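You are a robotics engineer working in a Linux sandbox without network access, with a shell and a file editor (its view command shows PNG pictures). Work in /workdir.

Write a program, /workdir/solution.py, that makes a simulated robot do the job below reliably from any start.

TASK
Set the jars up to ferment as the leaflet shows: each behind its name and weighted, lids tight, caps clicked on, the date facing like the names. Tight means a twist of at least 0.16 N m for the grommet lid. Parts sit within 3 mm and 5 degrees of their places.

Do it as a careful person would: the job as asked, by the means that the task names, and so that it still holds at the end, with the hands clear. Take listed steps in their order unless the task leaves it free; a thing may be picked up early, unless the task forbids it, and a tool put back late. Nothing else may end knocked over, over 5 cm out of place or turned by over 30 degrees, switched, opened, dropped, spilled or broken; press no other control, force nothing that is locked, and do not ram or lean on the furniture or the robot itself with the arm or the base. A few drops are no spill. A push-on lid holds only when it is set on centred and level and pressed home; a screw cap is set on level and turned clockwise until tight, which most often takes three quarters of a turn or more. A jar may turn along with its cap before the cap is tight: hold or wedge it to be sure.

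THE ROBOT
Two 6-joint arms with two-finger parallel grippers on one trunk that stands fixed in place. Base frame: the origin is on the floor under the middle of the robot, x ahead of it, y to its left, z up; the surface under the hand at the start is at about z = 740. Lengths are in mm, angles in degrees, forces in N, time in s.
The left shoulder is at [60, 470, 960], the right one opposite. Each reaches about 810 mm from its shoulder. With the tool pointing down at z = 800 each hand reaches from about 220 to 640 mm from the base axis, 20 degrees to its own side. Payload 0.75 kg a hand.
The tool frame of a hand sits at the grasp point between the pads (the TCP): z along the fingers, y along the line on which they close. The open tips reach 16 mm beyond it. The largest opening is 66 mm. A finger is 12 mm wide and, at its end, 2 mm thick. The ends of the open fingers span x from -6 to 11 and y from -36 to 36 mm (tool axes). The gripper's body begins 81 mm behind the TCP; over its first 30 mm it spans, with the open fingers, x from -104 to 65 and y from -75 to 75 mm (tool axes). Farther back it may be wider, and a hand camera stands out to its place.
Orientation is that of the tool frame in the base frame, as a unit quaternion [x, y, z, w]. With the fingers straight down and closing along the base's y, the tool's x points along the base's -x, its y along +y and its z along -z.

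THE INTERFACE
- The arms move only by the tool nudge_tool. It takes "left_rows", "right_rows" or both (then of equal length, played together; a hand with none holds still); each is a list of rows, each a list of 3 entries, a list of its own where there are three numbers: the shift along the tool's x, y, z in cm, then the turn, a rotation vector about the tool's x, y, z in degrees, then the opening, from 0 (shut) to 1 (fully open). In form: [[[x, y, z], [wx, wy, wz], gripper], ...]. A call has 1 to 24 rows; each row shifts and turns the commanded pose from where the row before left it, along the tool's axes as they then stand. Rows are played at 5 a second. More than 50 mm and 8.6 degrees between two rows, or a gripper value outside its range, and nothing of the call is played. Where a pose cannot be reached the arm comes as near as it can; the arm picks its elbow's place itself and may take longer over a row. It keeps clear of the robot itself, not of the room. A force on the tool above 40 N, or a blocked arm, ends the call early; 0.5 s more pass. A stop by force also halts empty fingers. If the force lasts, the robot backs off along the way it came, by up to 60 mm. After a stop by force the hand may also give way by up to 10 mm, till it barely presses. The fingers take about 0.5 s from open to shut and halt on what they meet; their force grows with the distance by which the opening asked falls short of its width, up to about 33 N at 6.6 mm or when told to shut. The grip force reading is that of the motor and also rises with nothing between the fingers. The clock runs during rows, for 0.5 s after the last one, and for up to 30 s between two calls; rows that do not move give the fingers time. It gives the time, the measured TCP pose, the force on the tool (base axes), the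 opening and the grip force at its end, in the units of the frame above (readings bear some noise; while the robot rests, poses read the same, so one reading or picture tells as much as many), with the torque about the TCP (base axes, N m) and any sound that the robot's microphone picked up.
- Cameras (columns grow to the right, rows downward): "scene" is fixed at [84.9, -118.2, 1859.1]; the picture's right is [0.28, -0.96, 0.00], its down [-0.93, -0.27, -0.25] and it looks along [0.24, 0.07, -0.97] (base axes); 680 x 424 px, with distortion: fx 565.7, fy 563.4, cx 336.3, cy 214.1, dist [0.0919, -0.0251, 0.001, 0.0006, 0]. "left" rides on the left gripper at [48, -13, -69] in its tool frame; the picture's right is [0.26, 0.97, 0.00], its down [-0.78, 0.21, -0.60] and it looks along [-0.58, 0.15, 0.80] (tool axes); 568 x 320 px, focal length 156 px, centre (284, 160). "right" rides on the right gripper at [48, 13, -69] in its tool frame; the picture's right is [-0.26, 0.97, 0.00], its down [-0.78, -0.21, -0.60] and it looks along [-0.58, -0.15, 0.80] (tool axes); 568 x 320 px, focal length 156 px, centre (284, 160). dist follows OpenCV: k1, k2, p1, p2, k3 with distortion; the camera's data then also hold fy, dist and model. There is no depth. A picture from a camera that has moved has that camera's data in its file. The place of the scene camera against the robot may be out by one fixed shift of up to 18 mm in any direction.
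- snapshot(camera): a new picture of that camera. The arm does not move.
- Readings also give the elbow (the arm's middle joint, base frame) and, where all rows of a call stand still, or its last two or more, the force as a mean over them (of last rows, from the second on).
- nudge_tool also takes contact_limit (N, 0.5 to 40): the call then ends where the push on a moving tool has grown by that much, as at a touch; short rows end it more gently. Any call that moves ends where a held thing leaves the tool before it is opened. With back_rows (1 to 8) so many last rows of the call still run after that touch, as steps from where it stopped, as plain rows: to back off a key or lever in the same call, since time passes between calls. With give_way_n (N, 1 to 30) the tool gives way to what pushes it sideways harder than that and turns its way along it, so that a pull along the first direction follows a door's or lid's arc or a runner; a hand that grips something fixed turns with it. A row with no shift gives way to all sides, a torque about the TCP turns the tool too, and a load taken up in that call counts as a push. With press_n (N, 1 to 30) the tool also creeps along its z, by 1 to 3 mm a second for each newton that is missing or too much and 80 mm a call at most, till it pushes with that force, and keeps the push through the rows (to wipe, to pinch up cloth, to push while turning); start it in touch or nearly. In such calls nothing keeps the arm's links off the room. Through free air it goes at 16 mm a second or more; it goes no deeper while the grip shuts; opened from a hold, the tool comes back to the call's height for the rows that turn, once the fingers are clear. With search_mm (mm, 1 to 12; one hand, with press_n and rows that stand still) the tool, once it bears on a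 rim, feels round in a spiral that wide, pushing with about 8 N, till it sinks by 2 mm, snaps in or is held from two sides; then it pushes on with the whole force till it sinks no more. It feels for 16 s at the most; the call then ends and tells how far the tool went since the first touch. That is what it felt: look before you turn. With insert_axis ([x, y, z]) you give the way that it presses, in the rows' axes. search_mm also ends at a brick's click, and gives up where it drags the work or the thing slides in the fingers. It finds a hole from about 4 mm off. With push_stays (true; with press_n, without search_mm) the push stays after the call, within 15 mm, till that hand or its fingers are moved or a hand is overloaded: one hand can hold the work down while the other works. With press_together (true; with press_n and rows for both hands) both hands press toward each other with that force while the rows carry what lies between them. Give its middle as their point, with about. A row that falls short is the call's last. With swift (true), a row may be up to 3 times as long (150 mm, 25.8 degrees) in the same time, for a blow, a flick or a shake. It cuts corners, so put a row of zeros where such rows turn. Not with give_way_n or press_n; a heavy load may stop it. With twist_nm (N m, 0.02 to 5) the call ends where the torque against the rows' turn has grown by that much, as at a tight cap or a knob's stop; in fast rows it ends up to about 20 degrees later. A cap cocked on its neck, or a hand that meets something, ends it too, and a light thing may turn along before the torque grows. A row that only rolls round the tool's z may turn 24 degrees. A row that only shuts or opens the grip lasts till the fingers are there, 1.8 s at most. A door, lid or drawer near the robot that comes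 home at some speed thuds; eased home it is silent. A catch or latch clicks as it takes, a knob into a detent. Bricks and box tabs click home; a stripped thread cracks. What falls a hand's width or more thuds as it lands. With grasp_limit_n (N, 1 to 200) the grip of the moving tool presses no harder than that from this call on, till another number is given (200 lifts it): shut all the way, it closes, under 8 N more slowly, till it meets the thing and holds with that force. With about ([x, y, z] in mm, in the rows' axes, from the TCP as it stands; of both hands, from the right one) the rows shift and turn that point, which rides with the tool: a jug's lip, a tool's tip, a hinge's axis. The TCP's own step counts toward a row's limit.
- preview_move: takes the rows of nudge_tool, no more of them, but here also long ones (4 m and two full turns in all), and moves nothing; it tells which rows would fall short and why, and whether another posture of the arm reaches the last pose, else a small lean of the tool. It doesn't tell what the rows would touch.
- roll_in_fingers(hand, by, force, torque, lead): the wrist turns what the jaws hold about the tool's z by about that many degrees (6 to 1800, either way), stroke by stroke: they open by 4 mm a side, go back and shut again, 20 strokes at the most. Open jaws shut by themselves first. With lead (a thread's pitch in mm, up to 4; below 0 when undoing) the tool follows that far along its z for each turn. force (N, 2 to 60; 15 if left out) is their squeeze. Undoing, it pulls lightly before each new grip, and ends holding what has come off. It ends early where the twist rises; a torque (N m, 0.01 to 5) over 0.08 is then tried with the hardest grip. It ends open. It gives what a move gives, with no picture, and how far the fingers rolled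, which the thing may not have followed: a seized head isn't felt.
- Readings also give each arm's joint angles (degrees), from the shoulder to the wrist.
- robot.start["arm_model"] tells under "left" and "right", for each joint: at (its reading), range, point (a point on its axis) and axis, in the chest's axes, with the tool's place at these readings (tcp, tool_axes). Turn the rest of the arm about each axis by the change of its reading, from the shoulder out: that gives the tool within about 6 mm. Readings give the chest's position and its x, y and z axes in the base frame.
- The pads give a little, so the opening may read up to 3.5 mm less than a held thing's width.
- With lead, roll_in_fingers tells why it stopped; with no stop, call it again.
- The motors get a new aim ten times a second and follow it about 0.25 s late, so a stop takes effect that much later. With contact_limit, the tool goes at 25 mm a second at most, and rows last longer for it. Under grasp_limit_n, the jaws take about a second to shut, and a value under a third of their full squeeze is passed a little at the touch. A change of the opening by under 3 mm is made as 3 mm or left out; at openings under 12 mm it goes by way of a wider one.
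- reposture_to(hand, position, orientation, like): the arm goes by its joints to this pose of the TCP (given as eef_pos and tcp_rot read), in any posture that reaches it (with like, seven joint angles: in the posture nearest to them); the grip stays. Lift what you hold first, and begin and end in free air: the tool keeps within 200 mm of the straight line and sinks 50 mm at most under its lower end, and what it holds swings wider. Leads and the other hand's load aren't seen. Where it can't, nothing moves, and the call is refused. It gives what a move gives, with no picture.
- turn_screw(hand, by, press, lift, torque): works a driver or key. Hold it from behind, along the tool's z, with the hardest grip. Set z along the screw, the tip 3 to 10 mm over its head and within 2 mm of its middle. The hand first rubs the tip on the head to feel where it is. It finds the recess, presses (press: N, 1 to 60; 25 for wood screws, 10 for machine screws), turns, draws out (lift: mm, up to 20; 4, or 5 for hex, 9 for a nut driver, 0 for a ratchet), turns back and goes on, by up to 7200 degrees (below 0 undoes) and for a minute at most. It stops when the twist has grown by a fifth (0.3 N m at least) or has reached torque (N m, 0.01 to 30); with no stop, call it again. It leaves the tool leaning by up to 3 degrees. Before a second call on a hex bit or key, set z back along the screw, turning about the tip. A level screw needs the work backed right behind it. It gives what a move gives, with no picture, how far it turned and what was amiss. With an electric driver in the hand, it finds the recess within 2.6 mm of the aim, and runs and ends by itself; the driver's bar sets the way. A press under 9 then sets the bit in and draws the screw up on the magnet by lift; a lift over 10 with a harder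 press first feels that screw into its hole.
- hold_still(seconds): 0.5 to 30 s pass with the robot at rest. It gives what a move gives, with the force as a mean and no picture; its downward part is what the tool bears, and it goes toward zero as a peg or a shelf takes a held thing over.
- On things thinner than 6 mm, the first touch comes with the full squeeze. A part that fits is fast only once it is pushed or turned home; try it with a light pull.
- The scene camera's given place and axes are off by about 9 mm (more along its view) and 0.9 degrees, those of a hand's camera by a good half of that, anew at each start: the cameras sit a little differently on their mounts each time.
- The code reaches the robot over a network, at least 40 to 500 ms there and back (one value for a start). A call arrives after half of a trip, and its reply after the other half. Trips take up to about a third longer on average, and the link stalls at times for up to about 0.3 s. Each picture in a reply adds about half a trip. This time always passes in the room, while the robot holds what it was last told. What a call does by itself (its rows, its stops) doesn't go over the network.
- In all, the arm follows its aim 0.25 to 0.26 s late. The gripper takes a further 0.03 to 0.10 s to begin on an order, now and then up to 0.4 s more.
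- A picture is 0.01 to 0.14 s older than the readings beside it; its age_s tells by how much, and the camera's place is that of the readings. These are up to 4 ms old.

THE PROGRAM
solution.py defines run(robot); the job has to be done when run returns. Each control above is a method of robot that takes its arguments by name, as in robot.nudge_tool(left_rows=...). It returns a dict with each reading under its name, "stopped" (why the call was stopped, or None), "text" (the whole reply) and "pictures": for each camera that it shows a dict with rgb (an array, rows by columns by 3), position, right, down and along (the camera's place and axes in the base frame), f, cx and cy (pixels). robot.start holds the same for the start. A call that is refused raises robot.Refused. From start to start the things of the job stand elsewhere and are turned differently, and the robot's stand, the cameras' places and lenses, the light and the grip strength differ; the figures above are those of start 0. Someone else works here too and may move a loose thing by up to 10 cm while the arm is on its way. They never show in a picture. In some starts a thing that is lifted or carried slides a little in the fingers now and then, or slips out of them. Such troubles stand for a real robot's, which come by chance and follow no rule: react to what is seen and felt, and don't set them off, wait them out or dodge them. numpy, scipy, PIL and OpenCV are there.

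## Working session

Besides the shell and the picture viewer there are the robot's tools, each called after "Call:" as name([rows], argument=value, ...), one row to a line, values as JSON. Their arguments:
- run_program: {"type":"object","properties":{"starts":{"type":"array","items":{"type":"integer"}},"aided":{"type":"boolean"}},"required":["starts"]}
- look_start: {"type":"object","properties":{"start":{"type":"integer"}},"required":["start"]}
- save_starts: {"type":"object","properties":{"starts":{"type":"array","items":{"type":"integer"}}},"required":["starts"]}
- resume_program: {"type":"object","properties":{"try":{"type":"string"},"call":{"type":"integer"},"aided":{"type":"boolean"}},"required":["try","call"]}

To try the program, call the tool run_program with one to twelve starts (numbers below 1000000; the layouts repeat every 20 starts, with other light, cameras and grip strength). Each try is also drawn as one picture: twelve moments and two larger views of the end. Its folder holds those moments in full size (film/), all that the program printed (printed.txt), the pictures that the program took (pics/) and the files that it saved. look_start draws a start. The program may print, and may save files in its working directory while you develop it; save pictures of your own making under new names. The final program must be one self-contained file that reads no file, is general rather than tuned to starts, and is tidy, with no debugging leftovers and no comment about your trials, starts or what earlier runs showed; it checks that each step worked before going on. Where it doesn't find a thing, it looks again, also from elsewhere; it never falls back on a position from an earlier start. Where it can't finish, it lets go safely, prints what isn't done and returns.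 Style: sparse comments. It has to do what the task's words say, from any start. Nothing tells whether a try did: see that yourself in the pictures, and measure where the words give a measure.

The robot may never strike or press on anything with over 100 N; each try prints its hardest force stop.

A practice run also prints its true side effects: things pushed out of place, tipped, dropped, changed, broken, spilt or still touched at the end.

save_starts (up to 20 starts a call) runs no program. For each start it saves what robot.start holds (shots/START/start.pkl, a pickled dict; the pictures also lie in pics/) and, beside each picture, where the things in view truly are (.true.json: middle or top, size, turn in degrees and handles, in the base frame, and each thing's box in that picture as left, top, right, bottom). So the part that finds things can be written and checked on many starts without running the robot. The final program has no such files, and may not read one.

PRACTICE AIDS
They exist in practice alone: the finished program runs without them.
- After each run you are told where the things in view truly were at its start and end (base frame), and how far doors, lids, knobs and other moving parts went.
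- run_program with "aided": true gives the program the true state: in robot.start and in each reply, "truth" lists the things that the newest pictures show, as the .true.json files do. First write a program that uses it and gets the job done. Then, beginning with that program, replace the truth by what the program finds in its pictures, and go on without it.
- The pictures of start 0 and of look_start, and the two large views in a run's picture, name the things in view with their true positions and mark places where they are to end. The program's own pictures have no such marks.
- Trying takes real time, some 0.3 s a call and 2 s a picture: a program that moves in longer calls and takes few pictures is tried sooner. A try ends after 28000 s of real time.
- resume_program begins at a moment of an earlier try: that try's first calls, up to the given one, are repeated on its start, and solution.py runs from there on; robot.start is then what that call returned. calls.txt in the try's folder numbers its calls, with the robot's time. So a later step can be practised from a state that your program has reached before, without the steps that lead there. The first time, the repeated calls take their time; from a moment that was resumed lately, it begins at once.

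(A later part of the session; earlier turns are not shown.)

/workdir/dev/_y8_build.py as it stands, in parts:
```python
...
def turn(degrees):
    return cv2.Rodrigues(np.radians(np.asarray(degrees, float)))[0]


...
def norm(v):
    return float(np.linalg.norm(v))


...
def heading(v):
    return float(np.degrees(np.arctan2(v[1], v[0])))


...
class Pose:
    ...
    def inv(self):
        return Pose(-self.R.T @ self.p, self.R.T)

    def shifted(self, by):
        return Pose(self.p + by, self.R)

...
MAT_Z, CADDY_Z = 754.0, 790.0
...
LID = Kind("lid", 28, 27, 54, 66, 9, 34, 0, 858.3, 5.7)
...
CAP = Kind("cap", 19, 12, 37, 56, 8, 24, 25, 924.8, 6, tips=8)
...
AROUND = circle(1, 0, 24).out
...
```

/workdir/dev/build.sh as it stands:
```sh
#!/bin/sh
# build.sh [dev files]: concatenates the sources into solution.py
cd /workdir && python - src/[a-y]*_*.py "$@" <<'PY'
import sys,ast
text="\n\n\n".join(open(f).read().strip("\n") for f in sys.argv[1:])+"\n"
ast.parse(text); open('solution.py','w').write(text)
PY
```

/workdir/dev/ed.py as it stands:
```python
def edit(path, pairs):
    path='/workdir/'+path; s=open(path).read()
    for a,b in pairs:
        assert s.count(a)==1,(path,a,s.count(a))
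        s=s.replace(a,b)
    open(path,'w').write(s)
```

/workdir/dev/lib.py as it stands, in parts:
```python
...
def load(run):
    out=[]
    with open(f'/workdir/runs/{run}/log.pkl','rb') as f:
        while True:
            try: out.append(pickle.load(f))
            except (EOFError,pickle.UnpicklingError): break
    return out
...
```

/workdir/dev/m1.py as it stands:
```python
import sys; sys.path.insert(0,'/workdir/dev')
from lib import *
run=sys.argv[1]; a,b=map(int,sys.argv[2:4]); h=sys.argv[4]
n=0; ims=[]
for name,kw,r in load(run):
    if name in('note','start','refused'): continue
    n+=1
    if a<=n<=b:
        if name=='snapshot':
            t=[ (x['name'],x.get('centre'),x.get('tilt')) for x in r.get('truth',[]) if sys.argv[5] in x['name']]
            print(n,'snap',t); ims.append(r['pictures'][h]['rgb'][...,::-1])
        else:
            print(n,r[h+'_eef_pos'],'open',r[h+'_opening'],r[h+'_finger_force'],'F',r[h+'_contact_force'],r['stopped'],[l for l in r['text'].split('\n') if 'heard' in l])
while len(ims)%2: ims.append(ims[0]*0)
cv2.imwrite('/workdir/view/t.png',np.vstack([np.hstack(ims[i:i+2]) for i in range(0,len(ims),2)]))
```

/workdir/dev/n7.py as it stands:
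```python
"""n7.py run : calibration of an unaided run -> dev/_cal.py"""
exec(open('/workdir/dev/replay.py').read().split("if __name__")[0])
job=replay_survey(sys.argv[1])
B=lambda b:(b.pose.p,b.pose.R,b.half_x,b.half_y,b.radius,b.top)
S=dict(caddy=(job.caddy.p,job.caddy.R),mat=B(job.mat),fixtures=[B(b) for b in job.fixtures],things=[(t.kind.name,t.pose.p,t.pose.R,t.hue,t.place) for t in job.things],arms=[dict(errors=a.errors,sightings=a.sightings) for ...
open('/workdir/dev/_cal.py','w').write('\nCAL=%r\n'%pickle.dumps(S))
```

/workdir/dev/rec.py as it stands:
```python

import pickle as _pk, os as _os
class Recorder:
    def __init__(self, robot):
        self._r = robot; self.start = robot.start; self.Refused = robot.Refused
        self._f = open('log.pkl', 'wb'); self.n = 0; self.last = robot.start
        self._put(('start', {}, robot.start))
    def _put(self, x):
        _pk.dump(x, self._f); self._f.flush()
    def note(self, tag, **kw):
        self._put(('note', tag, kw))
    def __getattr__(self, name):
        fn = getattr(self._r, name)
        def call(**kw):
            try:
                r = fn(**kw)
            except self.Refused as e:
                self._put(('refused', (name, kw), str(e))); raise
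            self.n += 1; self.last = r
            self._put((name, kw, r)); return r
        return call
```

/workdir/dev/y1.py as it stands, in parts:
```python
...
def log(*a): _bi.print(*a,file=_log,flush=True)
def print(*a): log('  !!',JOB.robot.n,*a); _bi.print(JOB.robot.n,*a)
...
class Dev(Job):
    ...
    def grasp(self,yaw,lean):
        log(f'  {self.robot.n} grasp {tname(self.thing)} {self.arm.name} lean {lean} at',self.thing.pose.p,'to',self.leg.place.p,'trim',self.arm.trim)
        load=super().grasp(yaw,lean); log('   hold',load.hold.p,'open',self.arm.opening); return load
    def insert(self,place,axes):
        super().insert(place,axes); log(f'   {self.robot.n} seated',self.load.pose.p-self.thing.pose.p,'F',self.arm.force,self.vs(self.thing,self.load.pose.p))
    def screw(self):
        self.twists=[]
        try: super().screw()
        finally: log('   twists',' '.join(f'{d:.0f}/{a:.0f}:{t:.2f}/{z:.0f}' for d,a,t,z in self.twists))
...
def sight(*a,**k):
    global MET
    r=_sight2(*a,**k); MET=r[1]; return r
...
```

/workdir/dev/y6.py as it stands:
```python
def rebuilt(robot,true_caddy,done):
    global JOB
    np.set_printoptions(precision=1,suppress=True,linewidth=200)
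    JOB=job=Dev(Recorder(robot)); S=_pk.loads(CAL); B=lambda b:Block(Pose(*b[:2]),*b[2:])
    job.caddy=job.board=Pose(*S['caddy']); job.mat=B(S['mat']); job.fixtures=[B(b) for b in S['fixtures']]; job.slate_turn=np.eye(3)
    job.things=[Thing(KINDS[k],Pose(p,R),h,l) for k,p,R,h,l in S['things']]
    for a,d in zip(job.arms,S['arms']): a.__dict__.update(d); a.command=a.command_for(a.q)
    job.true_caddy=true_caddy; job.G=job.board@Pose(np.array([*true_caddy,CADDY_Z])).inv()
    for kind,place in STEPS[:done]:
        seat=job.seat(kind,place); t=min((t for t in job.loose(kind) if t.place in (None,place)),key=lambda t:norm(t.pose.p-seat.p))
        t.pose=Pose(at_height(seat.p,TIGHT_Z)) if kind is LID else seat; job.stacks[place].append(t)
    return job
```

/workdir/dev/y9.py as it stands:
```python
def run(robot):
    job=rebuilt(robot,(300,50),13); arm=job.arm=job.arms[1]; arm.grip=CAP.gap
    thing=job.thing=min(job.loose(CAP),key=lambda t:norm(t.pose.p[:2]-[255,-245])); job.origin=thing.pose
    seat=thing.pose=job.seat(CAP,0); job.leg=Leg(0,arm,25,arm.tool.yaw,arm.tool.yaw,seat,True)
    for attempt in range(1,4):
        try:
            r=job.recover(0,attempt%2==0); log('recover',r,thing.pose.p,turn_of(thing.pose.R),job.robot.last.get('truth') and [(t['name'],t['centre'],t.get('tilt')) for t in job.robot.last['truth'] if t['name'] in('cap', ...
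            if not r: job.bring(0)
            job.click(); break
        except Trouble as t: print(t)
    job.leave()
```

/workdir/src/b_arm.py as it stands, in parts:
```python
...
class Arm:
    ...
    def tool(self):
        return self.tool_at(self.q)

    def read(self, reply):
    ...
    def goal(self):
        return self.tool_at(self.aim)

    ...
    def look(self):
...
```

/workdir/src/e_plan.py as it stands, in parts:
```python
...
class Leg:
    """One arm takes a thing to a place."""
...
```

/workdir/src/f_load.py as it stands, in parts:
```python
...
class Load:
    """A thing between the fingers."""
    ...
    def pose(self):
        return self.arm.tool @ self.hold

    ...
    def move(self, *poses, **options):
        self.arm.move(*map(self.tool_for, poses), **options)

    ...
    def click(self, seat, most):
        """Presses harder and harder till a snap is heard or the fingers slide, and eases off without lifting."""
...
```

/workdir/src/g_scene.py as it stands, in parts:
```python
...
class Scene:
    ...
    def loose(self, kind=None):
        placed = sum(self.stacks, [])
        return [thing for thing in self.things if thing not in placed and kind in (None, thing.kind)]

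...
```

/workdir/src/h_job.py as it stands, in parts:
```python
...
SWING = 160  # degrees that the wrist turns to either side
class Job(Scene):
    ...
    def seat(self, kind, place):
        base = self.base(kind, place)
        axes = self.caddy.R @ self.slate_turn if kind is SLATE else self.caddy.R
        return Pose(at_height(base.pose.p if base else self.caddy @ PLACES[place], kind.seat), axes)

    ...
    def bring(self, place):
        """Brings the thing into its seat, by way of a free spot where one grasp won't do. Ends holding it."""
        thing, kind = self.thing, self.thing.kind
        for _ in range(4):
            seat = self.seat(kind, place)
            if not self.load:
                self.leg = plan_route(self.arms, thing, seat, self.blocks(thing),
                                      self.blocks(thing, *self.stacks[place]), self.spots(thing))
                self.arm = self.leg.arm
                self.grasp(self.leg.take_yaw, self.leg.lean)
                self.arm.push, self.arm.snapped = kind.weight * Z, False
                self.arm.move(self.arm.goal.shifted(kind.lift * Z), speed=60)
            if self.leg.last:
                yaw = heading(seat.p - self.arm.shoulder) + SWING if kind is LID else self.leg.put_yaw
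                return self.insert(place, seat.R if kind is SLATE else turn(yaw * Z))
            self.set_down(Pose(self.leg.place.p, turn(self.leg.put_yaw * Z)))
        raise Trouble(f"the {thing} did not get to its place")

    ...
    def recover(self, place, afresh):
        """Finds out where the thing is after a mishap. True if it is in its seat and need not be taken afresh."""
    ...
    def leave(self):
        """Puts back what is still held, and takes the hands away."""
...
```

```bash
cd /workdir; cut -c1-170 runs/044_start1043/log.txt | head -24; python dev/m1.py 044_start1043 17 36 left airlock | cut -c1-200; python - <<'E'
import cv2
im=cv2.imread('/workdir/view/t.png'); cv2.imwrite('/workdir/view/t.png',im[:640])
E
```

```text
   4 locate cap 0.25 moved [0. 0.] e-t [ 2.  -2.  -2.2] tilt 15
   6 locate cap 0.20 moved [0. 0.] e-t [ 2.  -2.  -2.2] tilt 15
   8 locate cap 0.36 moved [0. 0.] e-t [ 2.  -2.  -2.2] tilt 15
   10 locate cap 0.83 moved [-3.4  2. ] e-t [-1.4  0.   0.8] tilt 15
recover False [287.7 156.6 927.8] [-10.   0.   0.] [('airlock', [298.0, 150.0, 898.0], 0), ('airlock', [297.0, 51.0, 898.0], 0), ('airlock', [300.0, -49.0, 898.0], 0)]
  10 grasp cap left lean 0 at [287.7 156.6 927.8] to [291.1 154.6 924.8] trim [ 0.   0.7  0.6 -0.4  0.2  0. ]
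   16 locate cap 0.86 moved [ 1.5 -0.8] e-t [ 0.1 -0.7  0.8] tilt 15
   18 locate cap 0.81 moved [-0.2  0.2] e-t [-0.  -0.5  0.8] tilt 15
   hold [ 0.5  0.  20.5] open 37.2
   26 held True shift [ 0.4 -0.   0.8] turn [-1.  -6.8 -0.1] e-t [ 0.9  1.2 -0.3] tilt 10 est 7.3
   26 locate airlock 0.33 moved [0. 0.] e-t [ 2.1 99.  -0.2] tilt 0
   30 held True shift [-0.2 -0.5  0.6] turn [-5.7 -0.5  0. ] e-t [0.5 2.4 1.1] tilt 10 est 9.5
   30 locate airlock 0.14 moved [0. 0.] e-t [ 2.1 99.  -0.2] tilt 0
   34 held True shift [ 0.1 -0.1 -0.2] turn [-1.  -0.1 -0. ] e-t [0.4 1.2 0.4] tilt 10 est 10.7
   34 locate airlock 0.28 moved [0. 0.] e-t [ 2.1 99.  -0.2] tilt 0
  !! 34 the cap and its seat are not in sight
   41 held True shift [-0.5 -0.   0.9] turn [ 0.3  0.1 -0. ] e-t [ 1.4 -2.7  7.1] tilt 1 est 0.2
  !! 49 the cap cannot be set down
recover False [289.  156.1 927.8] [-10.   0.   0.] [('airlock', [331.0, 230.0, 781.0], 41), ('airlock', [298.0, 51.0, 898.0], 0), ('airlock', [300.0, -49.0, 898.0], 0)]
   55 held True shift [ 0.4  0.  -0.7] turn [ 0.2  0.2 -0. ] e-t [0.4 1.9 0.6] tilt 1 est 0.0
   55 locate airlock 0.28 moved [0. 0.] e-t [ 1.1 99.  -0.2] tilt 0
   59 held True shift [ 0.   0.  -0.1] turn [ 0.3 -0.1  0. ] e-t [1.3 2.7 1.1] tilt 1 est 0.7
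   59 locate airlock 0.22 moved [0. 0.] e-t [ 1.1 99.  -0.2] tilt 0
   63 held True shift [ 0.1  0.  -0.1] turn [-0.1 -0.2  0. ] e-t [0.9 2.4 1. ] tilt 1 est 0.6
17 [294.6, 144.6, 962.2] open 55.9 0.1 F [0.5, 0.1, 0.0] None []
18 snap [('airlock', [298.0, 150.0, 898.0], 0), ('airlock', [297.0, 51.0, 898.0], 0), ('airlock', [300.0, -49.0, 898.0], 0)]
19 [294.7, 144.3, 951.1] open 55.9 0.0 F [0.7, 0.7, 0.8] None []
20 [294.9, 143.6, 946.7] open 55.9 0.0 F [-0.2, -0.1, 0.4] None []
21 [294.9, 144.5, 944.7] open 37.2 32.9 F [1.0, 0.6, 1.6] None []
22 [294.7, 144.9, 969.3] open 37.2 32.7 F [0.5, 0.0, -1.4] None []
23 [294.7, 144.8, 969.6] open 37.2 32.7 F [0.6, -1.1, -1.5] None ['heard: thud']
24 [334.1, 169.9, 971.7] open 37.2 32.8 F [-2.9, 2.3, -0.8] None []
25 [334.0, 171.0, 972.1] open 37.2 33.0 F [-0.4, 0.4, 0.2] None []
26 snap [('airlock', [331.0, 230.0, 781.0], 41), ('airlock', [297.0, 51.0, 898.0], 0), ('airlock', [300.0, -49.0, 898.0], 0)]
27 [333.4, 171.7, 967.9] open 37.2 33.1 F [-0.2, 0.6, 0.5] None []
28 [257.0, 113.9, 966.6] open 37.2 32.7 F [-0.5, 2.4, -0.6] None []
29 [258.3, 113.8, 967.7] open 37.2 32.8 F [0.9, 0.3, 0.8] None []
30 snap [('airlock', [331.0, 230.0, 781.0], 41), ('airlock', [297.0, 51.0, 898.0], 0), ('airlock', [300.0, -49.0, 898.0], 0)]
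31 [258.1, 114.7, 967.4] open 37.2 33.0 F [0.1, 0.3, -0.1] None []
32 [298.6, 142.7, 966.7] open 37.2 32.7 F [1.2, -2.4, -0.8] None []
33 [296.0, 141.8, 971.3] open 37.2 33.0 F [0.9, -0.9, 1.8] None []
34 snap [('airlock', [331.0, 230.0, 781.0], 41), ('airlock', [297.0, 51.0, 898.0], 0), ('airlock', [300.0, -49.0, 898.0], 0)]
35 [296.5, 142.2, 993.9] open 37.2 32.9 F [-0.1, -0.2, -1.7] None []
36 [296.6, 142.1, 994.4] open 37.2 32.8 F [-0.4, -0.3, -1.8] None []
```

View /workdir/view/t.png

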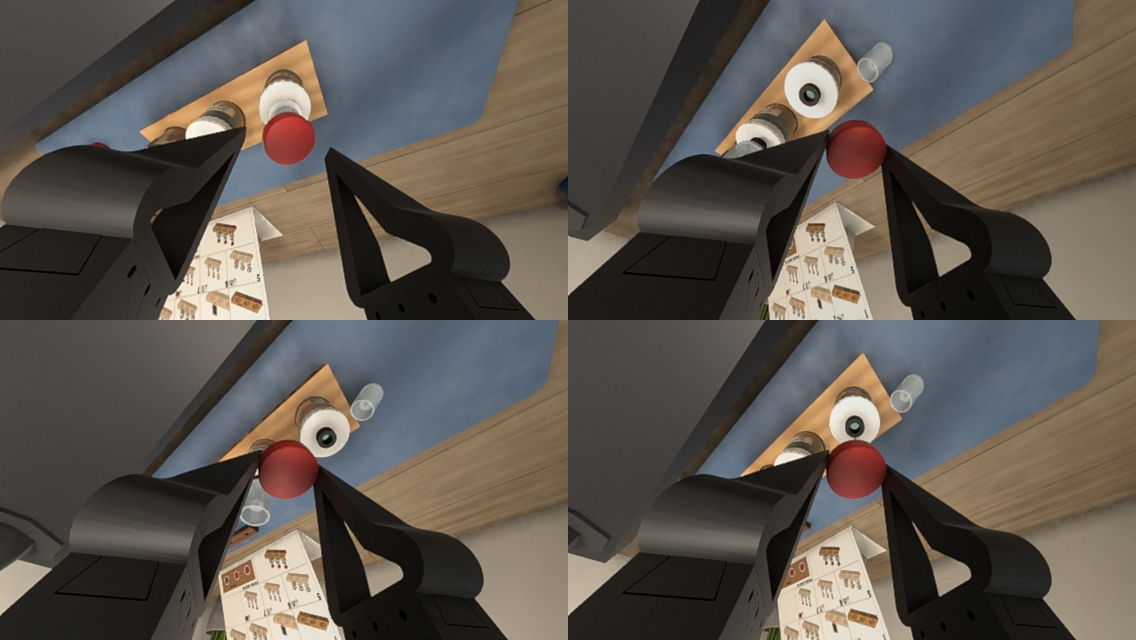

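```bash
cd /workdir; python - <<'E'
exec(open('/workdir/dev/ed.py').read())
edit('src/h_job.py',[
('''                self.grasp(self.leg.take_yaw, self.leg.lean)
                self.arm.push, self.arm.snapped = kind.weight * Z, False
''','''                load = self.grasp(self.leg.take_yaw, self.leg.lean)
                self.arm.push, self.arm.snapped = kind.weight * Z, False
                if thing.pose.p[2] > CADDY_Z:  # once level, it comes off without taking along what it is cocked on
                    load.sight(self.arm.look())
                    level = Pose(load.pose.p + 3 * Z, turn(load.pose.yaw * Z))
                    load.move(level, *(level.shifted(4 * Z + 2 * way) for way in AROUND[::6]), speed=10, rest=4)
'''),
])
E
awk 'length>120' src/*.py; dev/build.sh dev/rec.py dev/y1.py dev/_cal.py dev/y6.py dev/y9.py
```

```text
(no output)
```

Call:
resume_program(try="039_start1043", call=690, aided=true)

```text
start 1043: the program ran to its end; ended at 1100 s after 85 calls; force stops 0; side effects: none; picture: runs/045_start1043/film.png
truly, at the start (base frame, mm): chili jar middle [435.0, 335.0, 804.0], turned -90.0 degrees; glass weight middle [290.0, 420.0, 765.0], turned -90.0 degrees; airlock middle [455.0, -170.0, 791.0], turned -90.0 degrees; mustard green jar middle [435.0, 245.0, 804.0], turned -90.0 degrees; glass weight middle [290.0, 340.0, 765.0], turned -90.0 degrees; airlock middle [455.0, -240.0, 791.0], turned -90.0 degrees; carrot jar middle [423.0, 416.0, 804.0], turned 148.0 degrees; glass weight middle [290.0, 260.0, 765.0], turned -90.0 degrees; airlock middle [455.0, -310.0, 791.0], turned -90.0 degrees; date slate middle [350.0, -205.0, 789.0], turned -90.0 degrees; grommet lid middle [445.0, 150.0, 767.0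], turned -90.0 degrees; dust cap middle [255.0, -170.0, 760.0], turned -90.0 degrees; grommet lid middle [427.0, 62.0, 767.0], turned -137.0 degrees; dust cap middle [255.0, -245.0, 760.0], turned -90.0 degrees; grommet lid middle [431.0, -107.0, 767.0], turned -96.0 degrees; dust cap middle [255.0, -320.0, 760.0], turned -90.0 degrees
truly, at the end (base frame, mm): chili jar middle [298.0, 150.0, 814.0], turned -153.0 degrees; airlock middle [298.0, 150.0, 898.0], turned -33.0 degrees; mustard green jar middle [297.0, 50.0, 814.0], turned -120.0 degrees; airlock middle [297.0, 51.0, 898.0], turned -69.0 degrees; carrot jar middle [300.0, -49.0, 814.0], turned -49.0 degrees; airlock middle [300.0, -49.0, 898.0], turned -81.0 degrees; date slate middle [344.0, 1.0, 799.0], turned -90.0 degrees; grommet lid middle [298.0, 150.0, 866.0], turned -140.0 degrees; dust cap middle [298.0, 150.0, 930.0], turned -152.0 degrees; grommet lid middle [297.0, 50.0, 866.0], turned -179.0 degrees; dust cap middle [255.0, -245.0, 760.0], turned -90.0 degrees; grommet lid middle [300.0, -49.0, 866.0], turned 76.0 degrees; dust cap middle [255.0, -320.0, 760.0], turned -90.0 degrees
```

```bash
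cd /workdir; cut -c1-150 runs/045_start1043/log.txt | tail -n +9
```

```text
   hold [-0.3  0.  20. ] open 36.9
   22 held True shift [-1.   0.5 -0.4] turn [ 2.7 -1.   0. ] e-t [0.4 1.7 0.2] tilt 3 est 2.7
   28 held True shift [ 0.1  0.1 -0.2] turn [ 0.7 -0.2  0. ] e-t [ 0.8  1.6 -0. ] tilt 1 est 0.7
   28 locate airlock 0.81 moved [-2.   0.3] e-t [-0.   0.3 -0.2] tilt 0
    peck False [ 1.4 -0.3  0.8] F 9.1 push 0.0 aim [0.2 0. ] [0.6 0. ]
    peck False [ 0.9 -0.3  0.8] F 8.5 push 0.0 aim [0.2 0. ] [ 0.9 -0.1]
    peck False [ 0.8 -0.5  0.8] F 9.0 push 0.0 aim [0.2 0. ] [ 0.9 -0.1]
   46 held True shift [ 0.1  0.1 -0.1] turn [ 1.1 -0.2 -0. ] e-t [ 0.6  1.  -0.3] tilt 0 est 1.1
   46 locate airlock 0.84 moved [ 0.2 -0.1] e-t [ 0.2  0.2 -0.2] tilt 0
    peck False [1.3 1.7 0.6] F 11.3 push 0.0 aim [-0.2  0.5] [ 0.8 -0.2]
    peck False [0.7 2.  0.2] F 7.7 push 0.0 aim [-0.2  0.5] [1.  0.3]
    peck False [0.5 0.4 0. ] F 9.6 push 0.0 aim [-0.2  0.5] [0.9 0.8]
   62 held True shift [0.1 0.  0.6] turn [-0.5 -2.6 -0. ] e-t [0.7 2.2 1. ] tilt 3 est 2.3
   62 locate airlock 0.84 moved [0.8 0.9] e-t [ 0.9  1.1 -0.2] tilt 0
    peck False [1.  2.4 0.8] F 7.3 push 0.0 aim [-0.8 -0.2] [0.8 0.7]
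    peck False [ 0.5  2.  -0.1] F 5.9 push 0.0 aim [-0.8 -0.2] [0.8 1.2]
    peck True [-0.3  1.3 -4.1] F 0.9 push -1.5 aim [-0.8 -0.2] [0.8 1.4]
   75 seated [ 0.7  0.8 -0. ] F [-1.   1.2  9.7] e-t [ 0.   2.3 -0.2] tilt 4
    press 6 [ 0.9  0.9 -0.3] [-0.7  0.1 11.9] False
    press 9 [ 0.9  0.7 -0.4] [-0.1  1.7 16.3] False
    press 12 [ 1.2  1.3 -0.9] [ 0.   1.1 18. ] True
    press 6 [ 1.2  1.4 -0.8] [ 0.9  0.2 12.7] True
    press 1 [ 1.4  0.8 -0.7] [0.4 1.3 8.1] True
   let go at [ 1.4  0.8 -0.7] F [0.4 1.3 8.1]
   84 locate cap 0.97 moved [-1.2 -1.2] e-t [0.1 1.1 0.8] tilt 0
```

Call:
resume_program(try="039_start1043", call=690, aided=true)

```text
start 1043: the program ran to its end; ended at 1061 s after 49 calls; force stops 0; side effects: none; picture: runs/046_start1043/film.png
truly, at the start (base frame, mm): chili jar middle [435.0, 335.0, 804.0], turned -90.0 degrees; glass weight middle [290.0, 420.0, 765.0], turned -90.0 degrees; airlock middle [455.0, -170.0, 791.0], turned -90.0 degrees; mustard green jar middle [435.0, 245.0, 804.0], turned -90.0 degrees; glass weight middle [290.0, 340.0, 765.0], turned -90.0 degrees; airlock middle [455.0, -240.0, 791.0], turned -90.0 degrees; carrot jar middle [423.0, 416.0, 804.0], turned 148.0 degrees; glass weight middle [290.0, 260.0, 765.0], turned -90.0 degrees; airlock middle [455.0, -310.0, 791.0], turned -90.0 degrees; date slate middle [350.0, -205.0, 789.0], turned -90.0 degrees; grommet lid middle [445.0, 150.0, 767.0], turned -90.0 degrees; dust cap middle [255.0, -170.0, 760.0], turned -90.0 degrees; grommet lid middle [427.0, 62.0, 767.0], turned -137.0 degrees; dust cap middle [255.0, -245.0, 760.0], turned -90.0 degrees; grommet lid middle [431.0, -107.0, 767.0], turned -96.0 degrees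; dust cap middle [255.0, -320.0, 760.0], turned -90.0 degrees
truly, at the end (base frame, mm): chili jar middle [298.0, 150.0, 814.0], turned -153.0 degrees; airlock middle [298.0, 150.0, 898.0], turned -24.0 degrees; mustard green jar middle [297.0, 50.0, 814.0], turned -120.0 degrees; airlock middle [297.0, 51.0, 898.0], turned -69.0 degrees; carrot jar middle [300.0, -49.0, 814.0], turned -49.0 degrees; airlock middle [300.0, -49.0, 898.0], turned -81.0 degrees; date slate middle [344.0, 1.0, 799.0], turned -90.0 degrees; grommet lid middle [298.0, 150.0, 866.0], turned -140.0 degrees; dust cap middle [298.0, 150.0, 930.0], turned -153.0 degrees; grommet lid middle [297.0, 50.0, 866.0], turned -179.0 degrees; dust cap middle [255.0, -245.0, 760.0], turned -90.0 degrees; grommet lid middle [300.0, -49.0, 866.0], turned 76.0 degrees; dust cap middle [255.0, -320.0, 760.0], turned -90.0 degrees
```

```bash
cd /workdir; sed -n '705,714p' runs/044_start1043/calls.txt; wc -l runs/044_start1043/calls.txt; cat > dev/y10.py <<'E'
def run(robot):
    job=rebuilt(robot,(300,50),13); arm=job.arm=job.arms[0]; arm.grip=0
    thing=job.thing=min(job.loose(CAP),key=lambda t:norm(t.pose.p[:2]-[255,-245])); job.origin=thing.pose
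    thing.pose=Pose(np.array([289.,156.1,927.8]))
    def grasp(yaw,lean):
        hold=arm.tool.inv()@Pose(thing.pose.p,turn(arm.tool.yaw*Z)); hold.p[1]=0; log(hold.p,arm.opening); job.load=Load(arm,thing,hold); return job.load
    job.grasp=grasp
    try: job.bring(0); job.click()
    except Trouble as t: print(t)
    job.leave()
E
dev/build.sh dev/rec.py dev/y1.py dev/_cal.py dev/y6.py dev/y10.py
```

```text
705 1020.5 s nudge_tool
706 1020.6 s snapshot
707 1022.2 s nudge_tool
708 1022.2 s snapshot
709 1023.2 s nudge_tool
710 1024.2 s nudge_tool
711 1025.6 s nudge_tool
712 1026.8 s nudge_tool
713 1027.5 s nudge_tool
714 1029.1 s nudge_tool
771 runs/044_start1043/calls.txt
```

Call:
resume_program(try="044_start1043", call=711, aided=true)

```text
start 1043: the program ran to its end; ended at 1116 s after 80 calls; force stops 0; side effects: none; picture: runs/047_start1043/film.png
truly, at the start (base frame, mm): chili jar middle [435.0, 335.0, 804.0], turned -90.0 degrees; glass weight middle [290.0, 420.0, 765.0], turned -90.0 degrees; airlock middle [455.0, -170.0, 791.0], turned -90.0 degrees; mustard green jar middle [435.0, 245.0, 804.0], turned -90.0 degrees; glass weight middle [290.0, 340.0, 765.0], turned -90.0 degrees; airlock middle [455.0, -240.0, 791.0], turned -90.0 degrees; carrot jar middle [423.0, 416.0, 804.0], turned 148.0 degrees; glass weight middle [290.0, 260.0, 765.0], turned -90.0 degrees; airlock middle [455.0, -310.0, 791.0], turned -90.0 degrees; date slate middle [350.0, -205.0, 789.0], turned -90.0 degrees; grommet lid middle [445.0, 150.0, 767.0], turned -90.0 degrees; dust cap middle [255.0, -170.0, 760.0], turned -90.0 degrees; grommet lid middle [427.0, 62.0, 767.0], turned -137.0 degrees; dust cap middle [255.0, -245.0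, 760.0], turned -90.0 degrees; grommet lid middle [431.0, -107.0, 767.0], turned -96.0 degrees; dust cap middle [255.0, -320.0, 760.0], turned -90.0 degrees
truly, at the end (base frame, mm): chili jar middle [298.0, 150.0, 814.0], turned -153.0 degrees; airlock middle [298.0, 150.0, 898.0], turned -28.0 degrees; mustard green jar middle [297.0, 50.0, 814.0], turned -120.0 degrees; airlock middle [297.0, 51.0, 898.0], turned -69.0 degrees; carrot jar middle [300.0, -49.0, 814.0], turned -49.0 degrees; airlock middle [300.0, -49.0, 898.0], turned -81.0 degrees; date slate middle [344.0, 1.0, 799.0], turned -90.0 degrees; grommet lid middle [298.0, 150.0, 866.0], turned -140.0 degrees; dust cap middle [298.0, 150.0, 930.0], turned -155.0 degrees; grommet lid middle [297.0, 50.0, 866.0], turned -179.0 degrees; dust cap middle [255.0, -245.0, 760.0], turned -90.0 degrees; grommet lid middle [300.0, -49.0, 866.0], turned 76.0 degrees; dust cap middle [255.0, -320.0, 760.0], turned -90.0 degrees
```

```bash
cd /workdir; cut -c1-150 runs/047_start1043/log.txt | head -30; python dev/m1.py 047_start1043 1 8 left airlock | cut -c1-140
```

```text
[-0.1  0.  18.6] 37.2
   1 held True shift [-0.7 -0.5 -0.3] turn [-6.6 -6.7  0. ] e-t [0.8 1.5 0.4] tilt 10 est 9.5
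   7 held True shift [ 0.3 -0.  -0.3] turn [-0.1  0.  -0. ] e-t [1.2 1.3 0.1] tilt 1 est 0.5
   7 locate airlock 0.70 moved [-2.1  0.8] e-t [-0.1  0.8 -0.2] tilt 0
    peck False [1.  1.  0.5] F 9.0 push 0.0 aim [0.2 0. ] [0.6 0. ]
    peck False [-0.3  0.9 -0.4] F 7.2 push 0.0 aim [0.2 0. ] [0.7 0.3]
    peck False [ 1.   0.3 -0.9] F 7.8 push 0.0 aim [0.2 0. ] [0.4 0.5]
   24 held True shift [0.2 0.  1.1] turn [2.1 0.3 0. ] e-t [1.  1.7 0.3] tilt 4 est 2.1
   24 locate airlock 0.73 moved [0.2 0. ] e-t [ 0.1  0.8 -0.2] tilt 0
    peck False [0.7 0.4 0.5] F 9.9 push 0.0 aim [ 0.2 -0.5] [0.6 0.4]
    peck False [0.2 0.8 0.4] F 8.8 push 0.0 aim [ 0.2 -0.5] [0.6 0.4]
    peck False [-0.   0.1  0.2] F 9.6 push 0.0 aim [ 0.2 -0.5] [0.5 0.5]
   40 held True shift [-0.   0.1  0.6] turn [ 1.2 -0.4  0. ] e-t [0.7 2.4 1.2] tilt 2 est 1.5
   40 locate airlock 0.95 moved [0.2 0.5] e-t [-0.7  1.3 -0.2] tilt 0
    peck False [0.3 0.3 0.5] F 12.1 push 0.0 aim [ 1.5 -0.5] [0.3 0.4]
    peck False [0.4 0.8 0.4] F 11.1 push 0.0 aim [ 1.5 -0.5] [0.3 0.4]
    peck False [0.9 0.3 0.5] F 10.4 push 0.0 aim [ 1.5 -0.5] [0.3 0.5]
   57 held True shift [-0.1  0.1  0.4] turn [1.9 1.2 0. ] e-t [1.2 2.6 1.2] tilt 3 est 2.4
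   57 locate airlock 0.90 moved [ 0.7 -0.2] e-t [ 0.   1.2 -0.2] tilt 0
    peck False [2.8 0.9 0.8] F 11.0 push 0.0 aim [-1.2  0. ] [0.5 0.5]
    peck False [ 1.4  0.2 -1.2] F 5.3 push 0.0 aim [-1.2  0. ] [1.2 0.6]
    peck True [ 0.4  1.1 -4.2] F 1.5 push -1.5 aim [-1.2  0. ] [1.3 0.5]
   70 seated [ 0.8 -0.4  0.5] F [-1.   0.8  9.2] e-t [1.1 1.8 0.3] tilt 6
    press 6 [ 0.5 -0.7 -0.5] [ 0.7 -0.2 13.5] False
    press 9 [ 0.4 -0.8 -0.7] [ 1.2 -1.2 16.7] False
    press 12 [-0.2 -0.2 -1.3] [ 1.4 -1.9 17.6] True
    press 6 [-0.6  0.1 -1.1] [ 0.2 -0.4 13.6] True
    press 1 [-0.6  0.3 -1. ] [0.  0.6 5.5] True
   let go at [-0.6  0.3 -1. ] F [0.  0.6 5.5]
   79 locate cap 0.93 moved [ 0.3 -1. ] e-t [0.  1.5 0.8] tilt 0
1 snap [('airlock', [298.0, 150.0, 898.0], 1), ('airlock', [297.0, 51.0, 898.0], 0), ('airlock', [300.0, -49.0, 898.0], 0)]
2 [292.8, 141.0, 946.0] open 37.2 33.2 F [-2.2, 2.6, 0.1] None []
3 [292.6, 141.3, 967.9] open 37.2 33.0 F [-1.0, -0.1, -2.3] None []
4 [292.3, 141.6, 968.6] open 37.2 33.0 F [0.2, 0.2, -2.0] None []
5 [332.0, 167.6, 966.5] open 37.2 32.9 F [2.4, -2.4, -0.4] None []
6 [331.7, 167.2, 968.7] open 37.2 33.2 F [0.2, 0.0, 0.4] None []
7 snap [('airlock', [298.0, 150.0, 898.0], 0), ('airlock', [297.0, 51.0, 898.0], 0), ('airlock', [300.0, -49.0, 898.0], 0)]
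8 [293.3, 140.3, 956.4] open 37.2 32.9 F [-0.3, 1.2, 0.7] None []
```

```bash
cd /workdir; python dev/n7.py 039_start1049; cat > dev/y11.py <<'E'
def run(robot):
    job=rebuilt(robot,(400,-150),9); arm=job.arm=job.arms[1]; job.thing,=job.loose(LID); arm.grip=0; job.origin=job.thing.pose
    hold=Pose(np.array([0.2,0,19.5]),turn(180*Y))
    try:
        for k in range(8):
            load=job.load=Load(arm,job.thing,hold)
            job.insert(0,turn((heading(job.seat(LID,0).p-arm.shoulder)+SWING)*Z)); hold=load.hold
            if k<7: arm.push=np.zeros(3); load.move((arm.goal@load.hold).shifted(25*Z),speed=40)
        job.screw()
    except Trouble as t: print(t)
    job.leave()
E
dev/build.sh dev/rec.py dev/y1.py dev/_cal.py dev/y6.py dev/y11.py; cat runs/039_start1049/printed.txt | cut -c1-150
```

```text
21 {'cap': 3, 'lid': 3, 'jar': 3, 'weight': 3, 'airlock': 3, 'slate': 1}
the lid did not go into its seat.
the lid did not go into its seat.
the right arm cannot get there.
the lid did not go into its seat.
the right arm cannot get there.
the lid did not go into its seat.
the right arm cannot get there.
the lid does not stand where it was set.
Giving up: the lid could not be fitted. Not done: lid (left pocket), airlock (left pocket), airlock (middle pocket), airlock (right pocket), cap (left
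```

Call:
resume_program(try="039_start1049", call=658, aided=true)

```text
start 1049: the program ran to its end; ended at 1279 s after 155 calls; force stops 0; side effects: none; picture: runs/048_start1049/film.png
truly, at the start (base frame, mm): chili jar middle [535.0, 135.0, 804.0], turned -90.0 degrees; glass weight middle [390.0, 220.0, 765.0], turned -90.0 degrees; airlock middle [555.0, -370.0, 791.0], turned -90.0 degrees; mustard green jar middle [535.0, 45.0, 804.0], turned -90.0 degrees; glass weight middle [390.0, 140.0, 765.0], turned -90.0 degrees; airlock middle [555.0, -440.0, 791.0], turned -90.0 degrees; carrot jar middle [530.0, 245.0, 804.0], turned -97.0 degrees; glass weight middle [390.0, 60.0, 765.0], turned -90.0 degrees; airlock middle [555.0, -510.0, 791.0], turned -90.0 degrees; date slate middle [450.0, -405.0, 789.0], turned -90.0 degrees; grommet lid middle [538.0, -61.0, 767.0], turned -121.0 degrees; dust cap middle [355.0, -370.0, 760.0], turned -90.0 degrees; grommet lid middle [545.0, -150.0, 767.0], turned -90.0 degrees; dust cap middle [355.0, -445.0, 760.0], turned -90.0 degrees; grommet lid middle [545.0, -250.0, 767.0], turned -90.0 degrees; dust cap middle [355.0, -551.0, 760.0], turned -13.0 degrees
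truly, at the end (base frame, mm): chili jar middle [399.0, -52.0, 814.0], turned 87.0 degrees; glass weight middle [398.0, -54.0, 851.0], turned 79.0 degrees; airlock middle [555.0, -370.0, 791.0], turned -90.0 degrees; mustard green jar middle [401.0, -150.0, 814.0], turned -123.0 degrees; glass weight middle [401.0, -149.0, 851.0], turned -150.0 degrees; airlock middle [555.0, -440.0, 791.0], turned -90.0 degrees; carrot jar middle [400.0, -251.0, 814.0], turned -174.0 degrees; glass weight middle [400.0, -251.0, 851.0], turned -127.0 degrees; airlock middle [555.0, -510.0, 791.0], turned -90.0 degrees; date slate middle [444.0, -201.0, 799.0], turned -90.0 degrees; grommet lid middle [520.0, -56.0, 767.0], turned 106.0 degrees; dust cap middle [355.0, -370.0, 760.0], turned -90.0 degrees; grommet lid middle [401.0, -150.0, 866.0], turned -107.0 degrees; dust cap middle [355.0, -445.0, 760.0], turned -90.0 degrees; grommet lid middle [400.0, -251.0, 866.0], turned -130.0 degrees; dust cap middle [355.0, -551.0, 760.0], turned -13.0 degrees
136 the lid has tipped too far in the fingers to be screwed down
```

```bash
cd /workdir; cut -c1-150 runs/048_start1049/log.txt | head -90
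```

```text
   4 held True shift [0.4 0.1 0.3] turn [-0.1 -4.8  0. ] e-t [-0.8 -0.1  0.2] tilt 5 est 5.4
   4 locate jar0 0.58 moved [-0.9  1.3] e-t [0.1 1.3 0. ] tilt 0
    peck False [ 0.3 -0.8 -0.3] F 8.2 push 0.0 aim [0.2 0. ] [0.6 0. ]
    rub True [-1.4 -2.  -5.8] F 1.3
   14 seated [ 0.  -1.8 -0.4] F [-0.1 -0.1  7.9] e-t [-1.6 -0.7 -0.6] tilt 0
   19 held True shift [ 0. -0.  0.] turn [-0.  -0.5  0. ] e-t [-0.4  0.8  1.1] tilt 0 est 0.6
   19 locate jar0 0.72 moved [ 0.2 -1.6] e-t [0.3 0.7 0. ] tilt 0
    peck False [ 1.4  1.2 -0.1] F 6.3 push 0.0 aim [0.2 0. ] [0.6 0. ]
    rub False [1.9 8.2 0.2] F 3.4
    peck False [ 1.3 -2.  -0.4] F 9.0 push 0.0 aim [0.2 0. ] [0.8 0.4]
    rub True [ 0.  -0.6 -5.7] F 1.0
   36 seated [ 0.  -0.5 -0.2] F [-2.6 -1.2  6.3] e-t [-1.5  0.  -0.4] tilt 0
   41 held True shift [0.2 0.  0. ] turn [ 0.  -0.8  0. ] e-t [-1.   0.6 -0.2] tilt 0 est 0.5
   41 locate jar0 0.68 moved [ 0.5 -0.2] e-t [-0.2  0.5  0. ] tilt 0
    peck False [-0.  -1.  -0.8] F 6.6 push 0.0 aim [0.2 0. ] [0.6 0. ]
    rub True [-0.7  0.4 -4.4] F -0.5
   50 seated [ 0.4 -0.6 -0.2] F [0.2 1.  4.2] e-t [-1.2 -0.3 -0.4] tilt 1
   55 held True shift [-0.  -0.1  0.1] turn [-0.1 -0.4 -0. ] e-t [-1.5 -0.1  0.3] tilt 0 est 0.3
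   55 locate jar0 0.65 moved [-0.4 -0.1] e-t [-0.6  0.5  0. ] tilt 0
    peck False [ 0.9  0.6 -0.5] F 8.5 push 0.0 aim [0.2 0. ] [0.6 0. ]
    rub True [-0.9 -0.2 -3.4] F -0.4
   68 seated [ 0.6 -0.1 -0.3] F [2.3 2.9 4.7] e-t [-1.2 -0.1 -0.5] tilt 0
   73 held True shift [ 0.2 -0.1 -0. ] turn [-0.1 -0.6  0. ] e-t [-1.7  0.5 -0.3] tilt 0 est 0.4
   73 locate jar0 0.46 moved [-0.5  0.1] e-t [-0.1  0.5  0. ] tilt 0
    peck False [ 0.5  0.3 -0.1] F 8.7 push 0.0 aim [0.2 0. ] [0.6 0. ]
    rub False [ 1.5  7.3 -0. ] F 5.0
    peck False [ 1.3 -2.3 -0.6] F 6.0 push 0.0 aim [0.2 0. ] [0.6 0.1]
    rub True [-0.2 -0.5 -4.1] F -1.0
   92 seated [ 0.9  0.3 -0.4] F [1.3 2.9 5. ] e-t [-1.1  0.5 -0.6] tilt 0
   97 held True shift [0.1 0.  0.2] turn [-0.  -0.9  0. ] e-t [-0.9  0.2 -0.1] tilt 0 est 0.5
   97 locate jar0 0.43 moved [0. 0.] e-t [-1.1  0.5  0. ] tilt 0
   101 held True shift [-0.1 -0.1 -0.1] turn [-0.2  0.3 -0. ] e-t [-1.6 -0.2 -0.5] tilt 0 est 0.7
    peck False [ 0.6 -0.7 -0.3] F 6.4 push 0.0 aim [0.2 0. ] [0.6 0. ]
    rub True [-0.9 -0.2 -4.8] F -0.7
   110 seated [ 0.2  0.8 -0.2] F [0.5 2.1 3.9] e-t [-1.2 -0.1 -0.4] tilt 1
   115 held True shift [0.  0.1 0.1] turn [ 0.3 -0.3  0. ] e-t [-0.7  0.2 -0.6] tilt 1 est 0.3
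   115 locate jar0 0.30 moved [0. 0.] e-t [-0.1  0.5  0. ] tilt 0
   119 held True shift [-0.1 -0.1 -0.1] turn [-0.1  0.1 -0. ] e-t [-0.9  0.5  0.1] tilt 0 est 0.4
    peck False [ 1.  -0.1 -1.1] F 9.1 push 0.0 aim [0.2 0. ] [0.6 0. ]
    rub True [ 0.3 -0.  -5.7] F -0.5
   131 seated [-0.2 -0.4 -0.3] F [-0.2  0.8  9.3] e-t [-1.2  0.1 -0.5] tilt 1
   136 held True shift [0.2 0.  0.3] turn [-0.  -1.2  0. ] e-t [-0.8  0.5  0.1] tilt 0 est 1.1
   136 locate jar0 0.56 moved [-1.3 -0.2] e-t [-1.4  1.3  0. ] tilt 0
  !! 136 the lid has tipped too far in the fingers to be screwed down
   144 held True shift [ 0.1  0.  -0.3] turn [0.3 0.2 0. ] e-t [-0.4  1.7  0.4] tilt 1 est 0.5
   let go at [-0.1 -0.9  0.1] F [-2.2 -2.7  3.8]
   153 locate lid 0.78 moved [ 0.8 -0.1] e-t [0.6 0.8 0.5] tilt 0
```

```bash
cd /workdir; sed -n '1040,1200p' runs/039_start1049/calls.txt | grep snapshot | awk '{printf "%s ", $1}'; wc -l runs/039_start1049/calls.txt; cat > dev/y12.py <<'E'
def run(robot):
    job=rebuilt(robot,(400,-150),9); arm=job.arm=job.arms[1]; job.thing,=job.loose(LID); arm.grip=0
    job.origin=Pose(job.thing.pose.p,turn(heading(job.thing.pose.p-arm.shoulder)*Z))
    seat=job.seat(LID,0); y=heading(seat.p-arm.shoulder); job.leg=Leg(0,arm,0,y,y,seat,True)
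    job.load=Load(arm,job.thing,arm.tool.inv()@Pose(arm.tool@[0,0,19.5],turn(arm.tool.yaw*Z))); log(job.load.hold.p,job.load.hold.tilt)
    for attempt in range(5):
        try:
            if not (attempt and job.recover(0,attempt%2==0)): job.bring(0)
            job.screw(); break
        except Trouble as t: print(t)
    job.leave()
E
dev/build.sh dev/rec.py dev/y1.py dev/_cal.py dev/y6.py dev/y12.py
```

```text
1051 1055 1073 1077 1096 1100 1119 1123 1139 1143 1159 1163 1181 1185 1635 runs/039_start1049/calls.txt
```

Call:
resume_program(try="039_start1049", call=1100, aided=true)

```text
start 1049: the program ran to its end; ended at 2387 s after 481 calls; force stops 0; side effects: none; picture: runs/049_start1049/film.png
truly, at the start (base frame, mm): chili jar middle [535.0, 135.0, 804.0], turned -90.0 degrees; glass weight middle [390.0, 220.0, 765.0], turned -90.0 degrees; airlock middle [555.0, -370.0, 791.0], turned -90.0 degrees; mustard green jar middle [535.0, 45.0, 804.0], turned -90.0 degrees; glass weight middle [390.0, 140.0, 765.0], turned -90.0 degrees; airlock middle [555.0, -440.0, 791.0], turned -90.0 degrees; carrot jar middle [530.0, 245.0, 804.0], turned -97.0 degrees; glass weight middle [390.0, 60.0, 765.0], turned -90.0 degrees; airlock middle [555.0, -510.0, 791.0], turned -90.0 degrees; date slate middle [450.0, -405.0, 789.0], turned -90.0 degrees; grommet lid middle [538.0, -61.0, 767.0], turned -121.0 degrees; dust cap middle [355.0, -370.0, 760.0], turned -90.0 degrees; grommet lid middle [545.0, -150.0, 767.0], turned -90.0 degrees; dust cap middle [355.0, -445.0, 760.0], turned -90.0 degrees; grommet lid middle [545.0, -250.0, 767.0], turned -90.0 degrees; dust cap middle [355.0, -551.0, 760.0], turned -13.0 degrees
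truly, at the end (base frame, mm): chili jar middle [381.0, -76.0, 814.0], turned -104.0 degrees; glass weight middle [380.0, -76.0, 851.0], turned -98.0 degrees; airlock middle [555.0, -370.0, 791.0], turned -90.0 degrees; mustard green jar middle [392.0, -174.0, 814.0], turned -117.0 degrees; glass weight middle [392.0, -173.0, 851.0], turned -144.0 degrees; airlock middle [555.0, -440.0, 791.0], turned -90.0 degrees; carrot jar middle [402.0, -274.0, 814.0], turned -168.0 degrees; airlock middle [555.0, -510.0, 791.0], turned -90.0 degrees; date slate middle [441.0, -220.0, 799.0], turned -84.0 degrees; grommet lid middle [543.0, -151.0, 767.0], turned -146.0 degrees; dust cap middle [355.0, -370.0, 760.0], turned -90.0 degrees; grommet lid middle [392.0, -174.0, 866.0], turned -101.0 degrees; dust cap middle [355.0, -445.0, 760.0], turned -90.0 degrees; grommet lid middle [402.0, -274.0, 866.0], turned -124.0 degrees; dust cap middle [355.0, -551.0, 760.0], turned -13.0 degrees; jar caddy middle [399.0, -174.0, 772.0], turned -84.0 degrees
8 the lid has tipped too far in the fingers to be screwed down
17 the lid has tipped too far in the fingers to be screwed down
320 the lid has tipped too far in the fingers to be screwed down
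329 the lid has tipped too far in the fingers to be screwed down
463 the lid has tipped too far in the fingers to be screwed down
```

```bash
cd /workdir; cut -c1-200 runs/049_start1049/log.txt | head -50
```

```text
[ 0.   0.  19.5] 14.784251220109587
   4 held True shift [ 1.7 -0.3  1.7] turn [ 0.8 -4.1  0.1] e-t [-1.6 -0.1  0.2] tilt 5 est 4.9
   4 locate jar0 0.19 moved [0. 0.] e-t [19.2 23.9  0. ] tilt 0
   8 held True shift [ 0.2  0.1 -0.1] turn [ 0.3 -0.6  0. ] e-t [-1.  -0.3  0. ] tilt 5 est 5.1
  !! 8 the lid has tipped too far in the fingers to be screwed down
   13 held True shift [-0.  -0.2  0.1] turn [-0.3 -0.  -0. ] e-t [-0.7  0.  -0.3] tilt 1 est 0.2
   13 locate jar0 0.18 moved [0. 0.] e-t [19.2 23.9  0. ] tilt 0
   17 held True shift [-0.   0.1 -0.2] turn [0.3 0.3 0. ] e-t [-1.5 -0.1 -0.4] tilt 0 est 0.4
  !! 17 the lid has tipped too far in the fingers to be screwed down
   24 held True shift [-0.5  0.1  0.2] turn [ 0.2  1.7 -0.1] e-t [-0.1  1.3  0.3] tilt 2 est 1.5
   let go at [-0.9 -0.5  2. ] F [-2.8 -1.8  9. ]
   33 locate lid 0.96 moved [1.4 0.9] e-t [0.4 2.1 0.5] tilt 0
  33 grasp lid right lean 10 at [534.1 -65.  754. ] to [ 532.1 -154.1  754. ] trim [-0.3  0.   0.1 -0.6  0.4 -0.6]
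   37 locate lid 0.79 moved [0.7 0.4] e-t [1.1 2.4 0.5] tilt 0
   42 locate lid 0.81 moved [-0.1 -0.4] e-t [1.  2.  0.5] tilt 0
   hold [ 2.7  0.  21.5] open 55.1
   50 held True shift [-0.4  0.   0.3] turn [0.5 0.6 0. ] e-t [0.3 1.9 0.5] tilt 1 est 0.7
   let go at [-1.7  0.5  0.8] F [-0.8 -1.4  7.5]
   59 locate lid 0.82 moved [0.7 0.3] e-t [0.2 1.8 0.5] tilt 0
  59 grasp lid right lean 0 at [ 532.3 -153.3  754. ] to [394.8 -53.1 858.3] trim [-0.3  0.1  0.  -0.6  0.5 -0.5]
   62 locate lid 0.79 moved [0.2 0.2] e-t [0.4 2.  0.5] tilt 0
   64 locate lid 0.83 moved [-0.1 -0. ] e-t [0.4 1.9 0.5] tilt 0
   hold [-1.2  0.  18.9] open 53.1
   73 held True shift [-0.1 -0.1 -1.3] turn [ 0.1  1.  -0. ] e-t [-1.1  0.8 -0.5] tilt 1 est 0.8
   73 locate jar0 0.18 moved [0. 0.] e-t [19.2 23.9  0. ] tilt 0
   77 held True shift [ 0.1 -0.1 -0.1] turn [-0.1 -0.  -0. ] e-t [-1.2  0.2 -1.3] tilt 1 est 0.8
    peck False [ 0.8 -0.1 -0.3] F 7.5 push 0.0 aim [0.2 0. ] [0.6 0. ]
    rub False [ 0.   2.2 -0.7] F 1.4
    peck False [-0.7  2.1 -0.8] F 5.6 push 0.0 aim [0.2 0. ] [ 0.6 -0. ]
    rub False [-0.   1.8 -0.9] F -0.2
    peck False [ 0.7  1.9 -0.7] F 9.3 push 0.0 aim [0.2 0. ] [0.3 0.6]
    rub False [ 0.2  3.1 -0.2] F 1.3
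   109 held True shift [ 0.7  0.2 -0.3] turn [ 0.3 -0.8  0. ] e-t [-1.6  0.7 -0.6] tilt 0 est 0.8
   109 locate jar0 0.25 moved [0. 0.] e-t [19.2 23.9  0. ] tilt 0
   113 held True shift [ 0.  -0.2 -0.1] turn [-0.4  0.1 -0. ] e-t [-1.   0.1 -0.5] tilt 0 est 0.9
    peck False [ 0.6  0.5 -0.2] F 7.6 push 0.0 aim [0. 0.] [0.4 1. ]
    rub False [ 0.5  1.2 -0.7] F 2.5
    peck False [-0.4  0.5 -0.8] F 6.6 push 0.0 aim [0. 0.] [0.5 0.8]
    rub False [-0.2 -0.2 -0.6] F 2.2
    peck False [-0.2  0.3 -0.9] F 8.4 push 0.0 aim [0. 0.] [0.2 0.7]
    rub False [ 0.1 -0.3 -0.6] F 4.0
   146 held True shift [0.2 0.1 0.2] turn [ 0.3 -1.4  0. ] e-t [-0.9  0.2 -0. ] tilt 1 est 1.7
   146 locate jar0 0.26 moved [0. 0.] e-t [19.2 25.9  0. ] tilt 0
   150 held True shift [-0.  -0.   0.1] turn [-0.1 -0.1 -0. ] e-t [-1.6  0.7  0.1] tilt 1 est 1.1
    peck False [-0.   0.4 -0.4] F 8.8 push 0.0 aim [1.2 0.2] [0.1 0.6]
    rub False [-0.5  0.7 -0.4] F 2.5
    peck False [-0.4 -1.8 -0.8] F 5.7 push 0.0 aim [1.2 0.2] [0.1 0.5]
    rub False [-0.9 -1.7 -0.6] F -0.1
    peck False [ 1.3 -1.6 -0.5] F 8.8 push 0.0 aim [1.2 0.2] [-0.1 -0.2]
    rub False [-1.   1.2 -0.6] F 3.3
```

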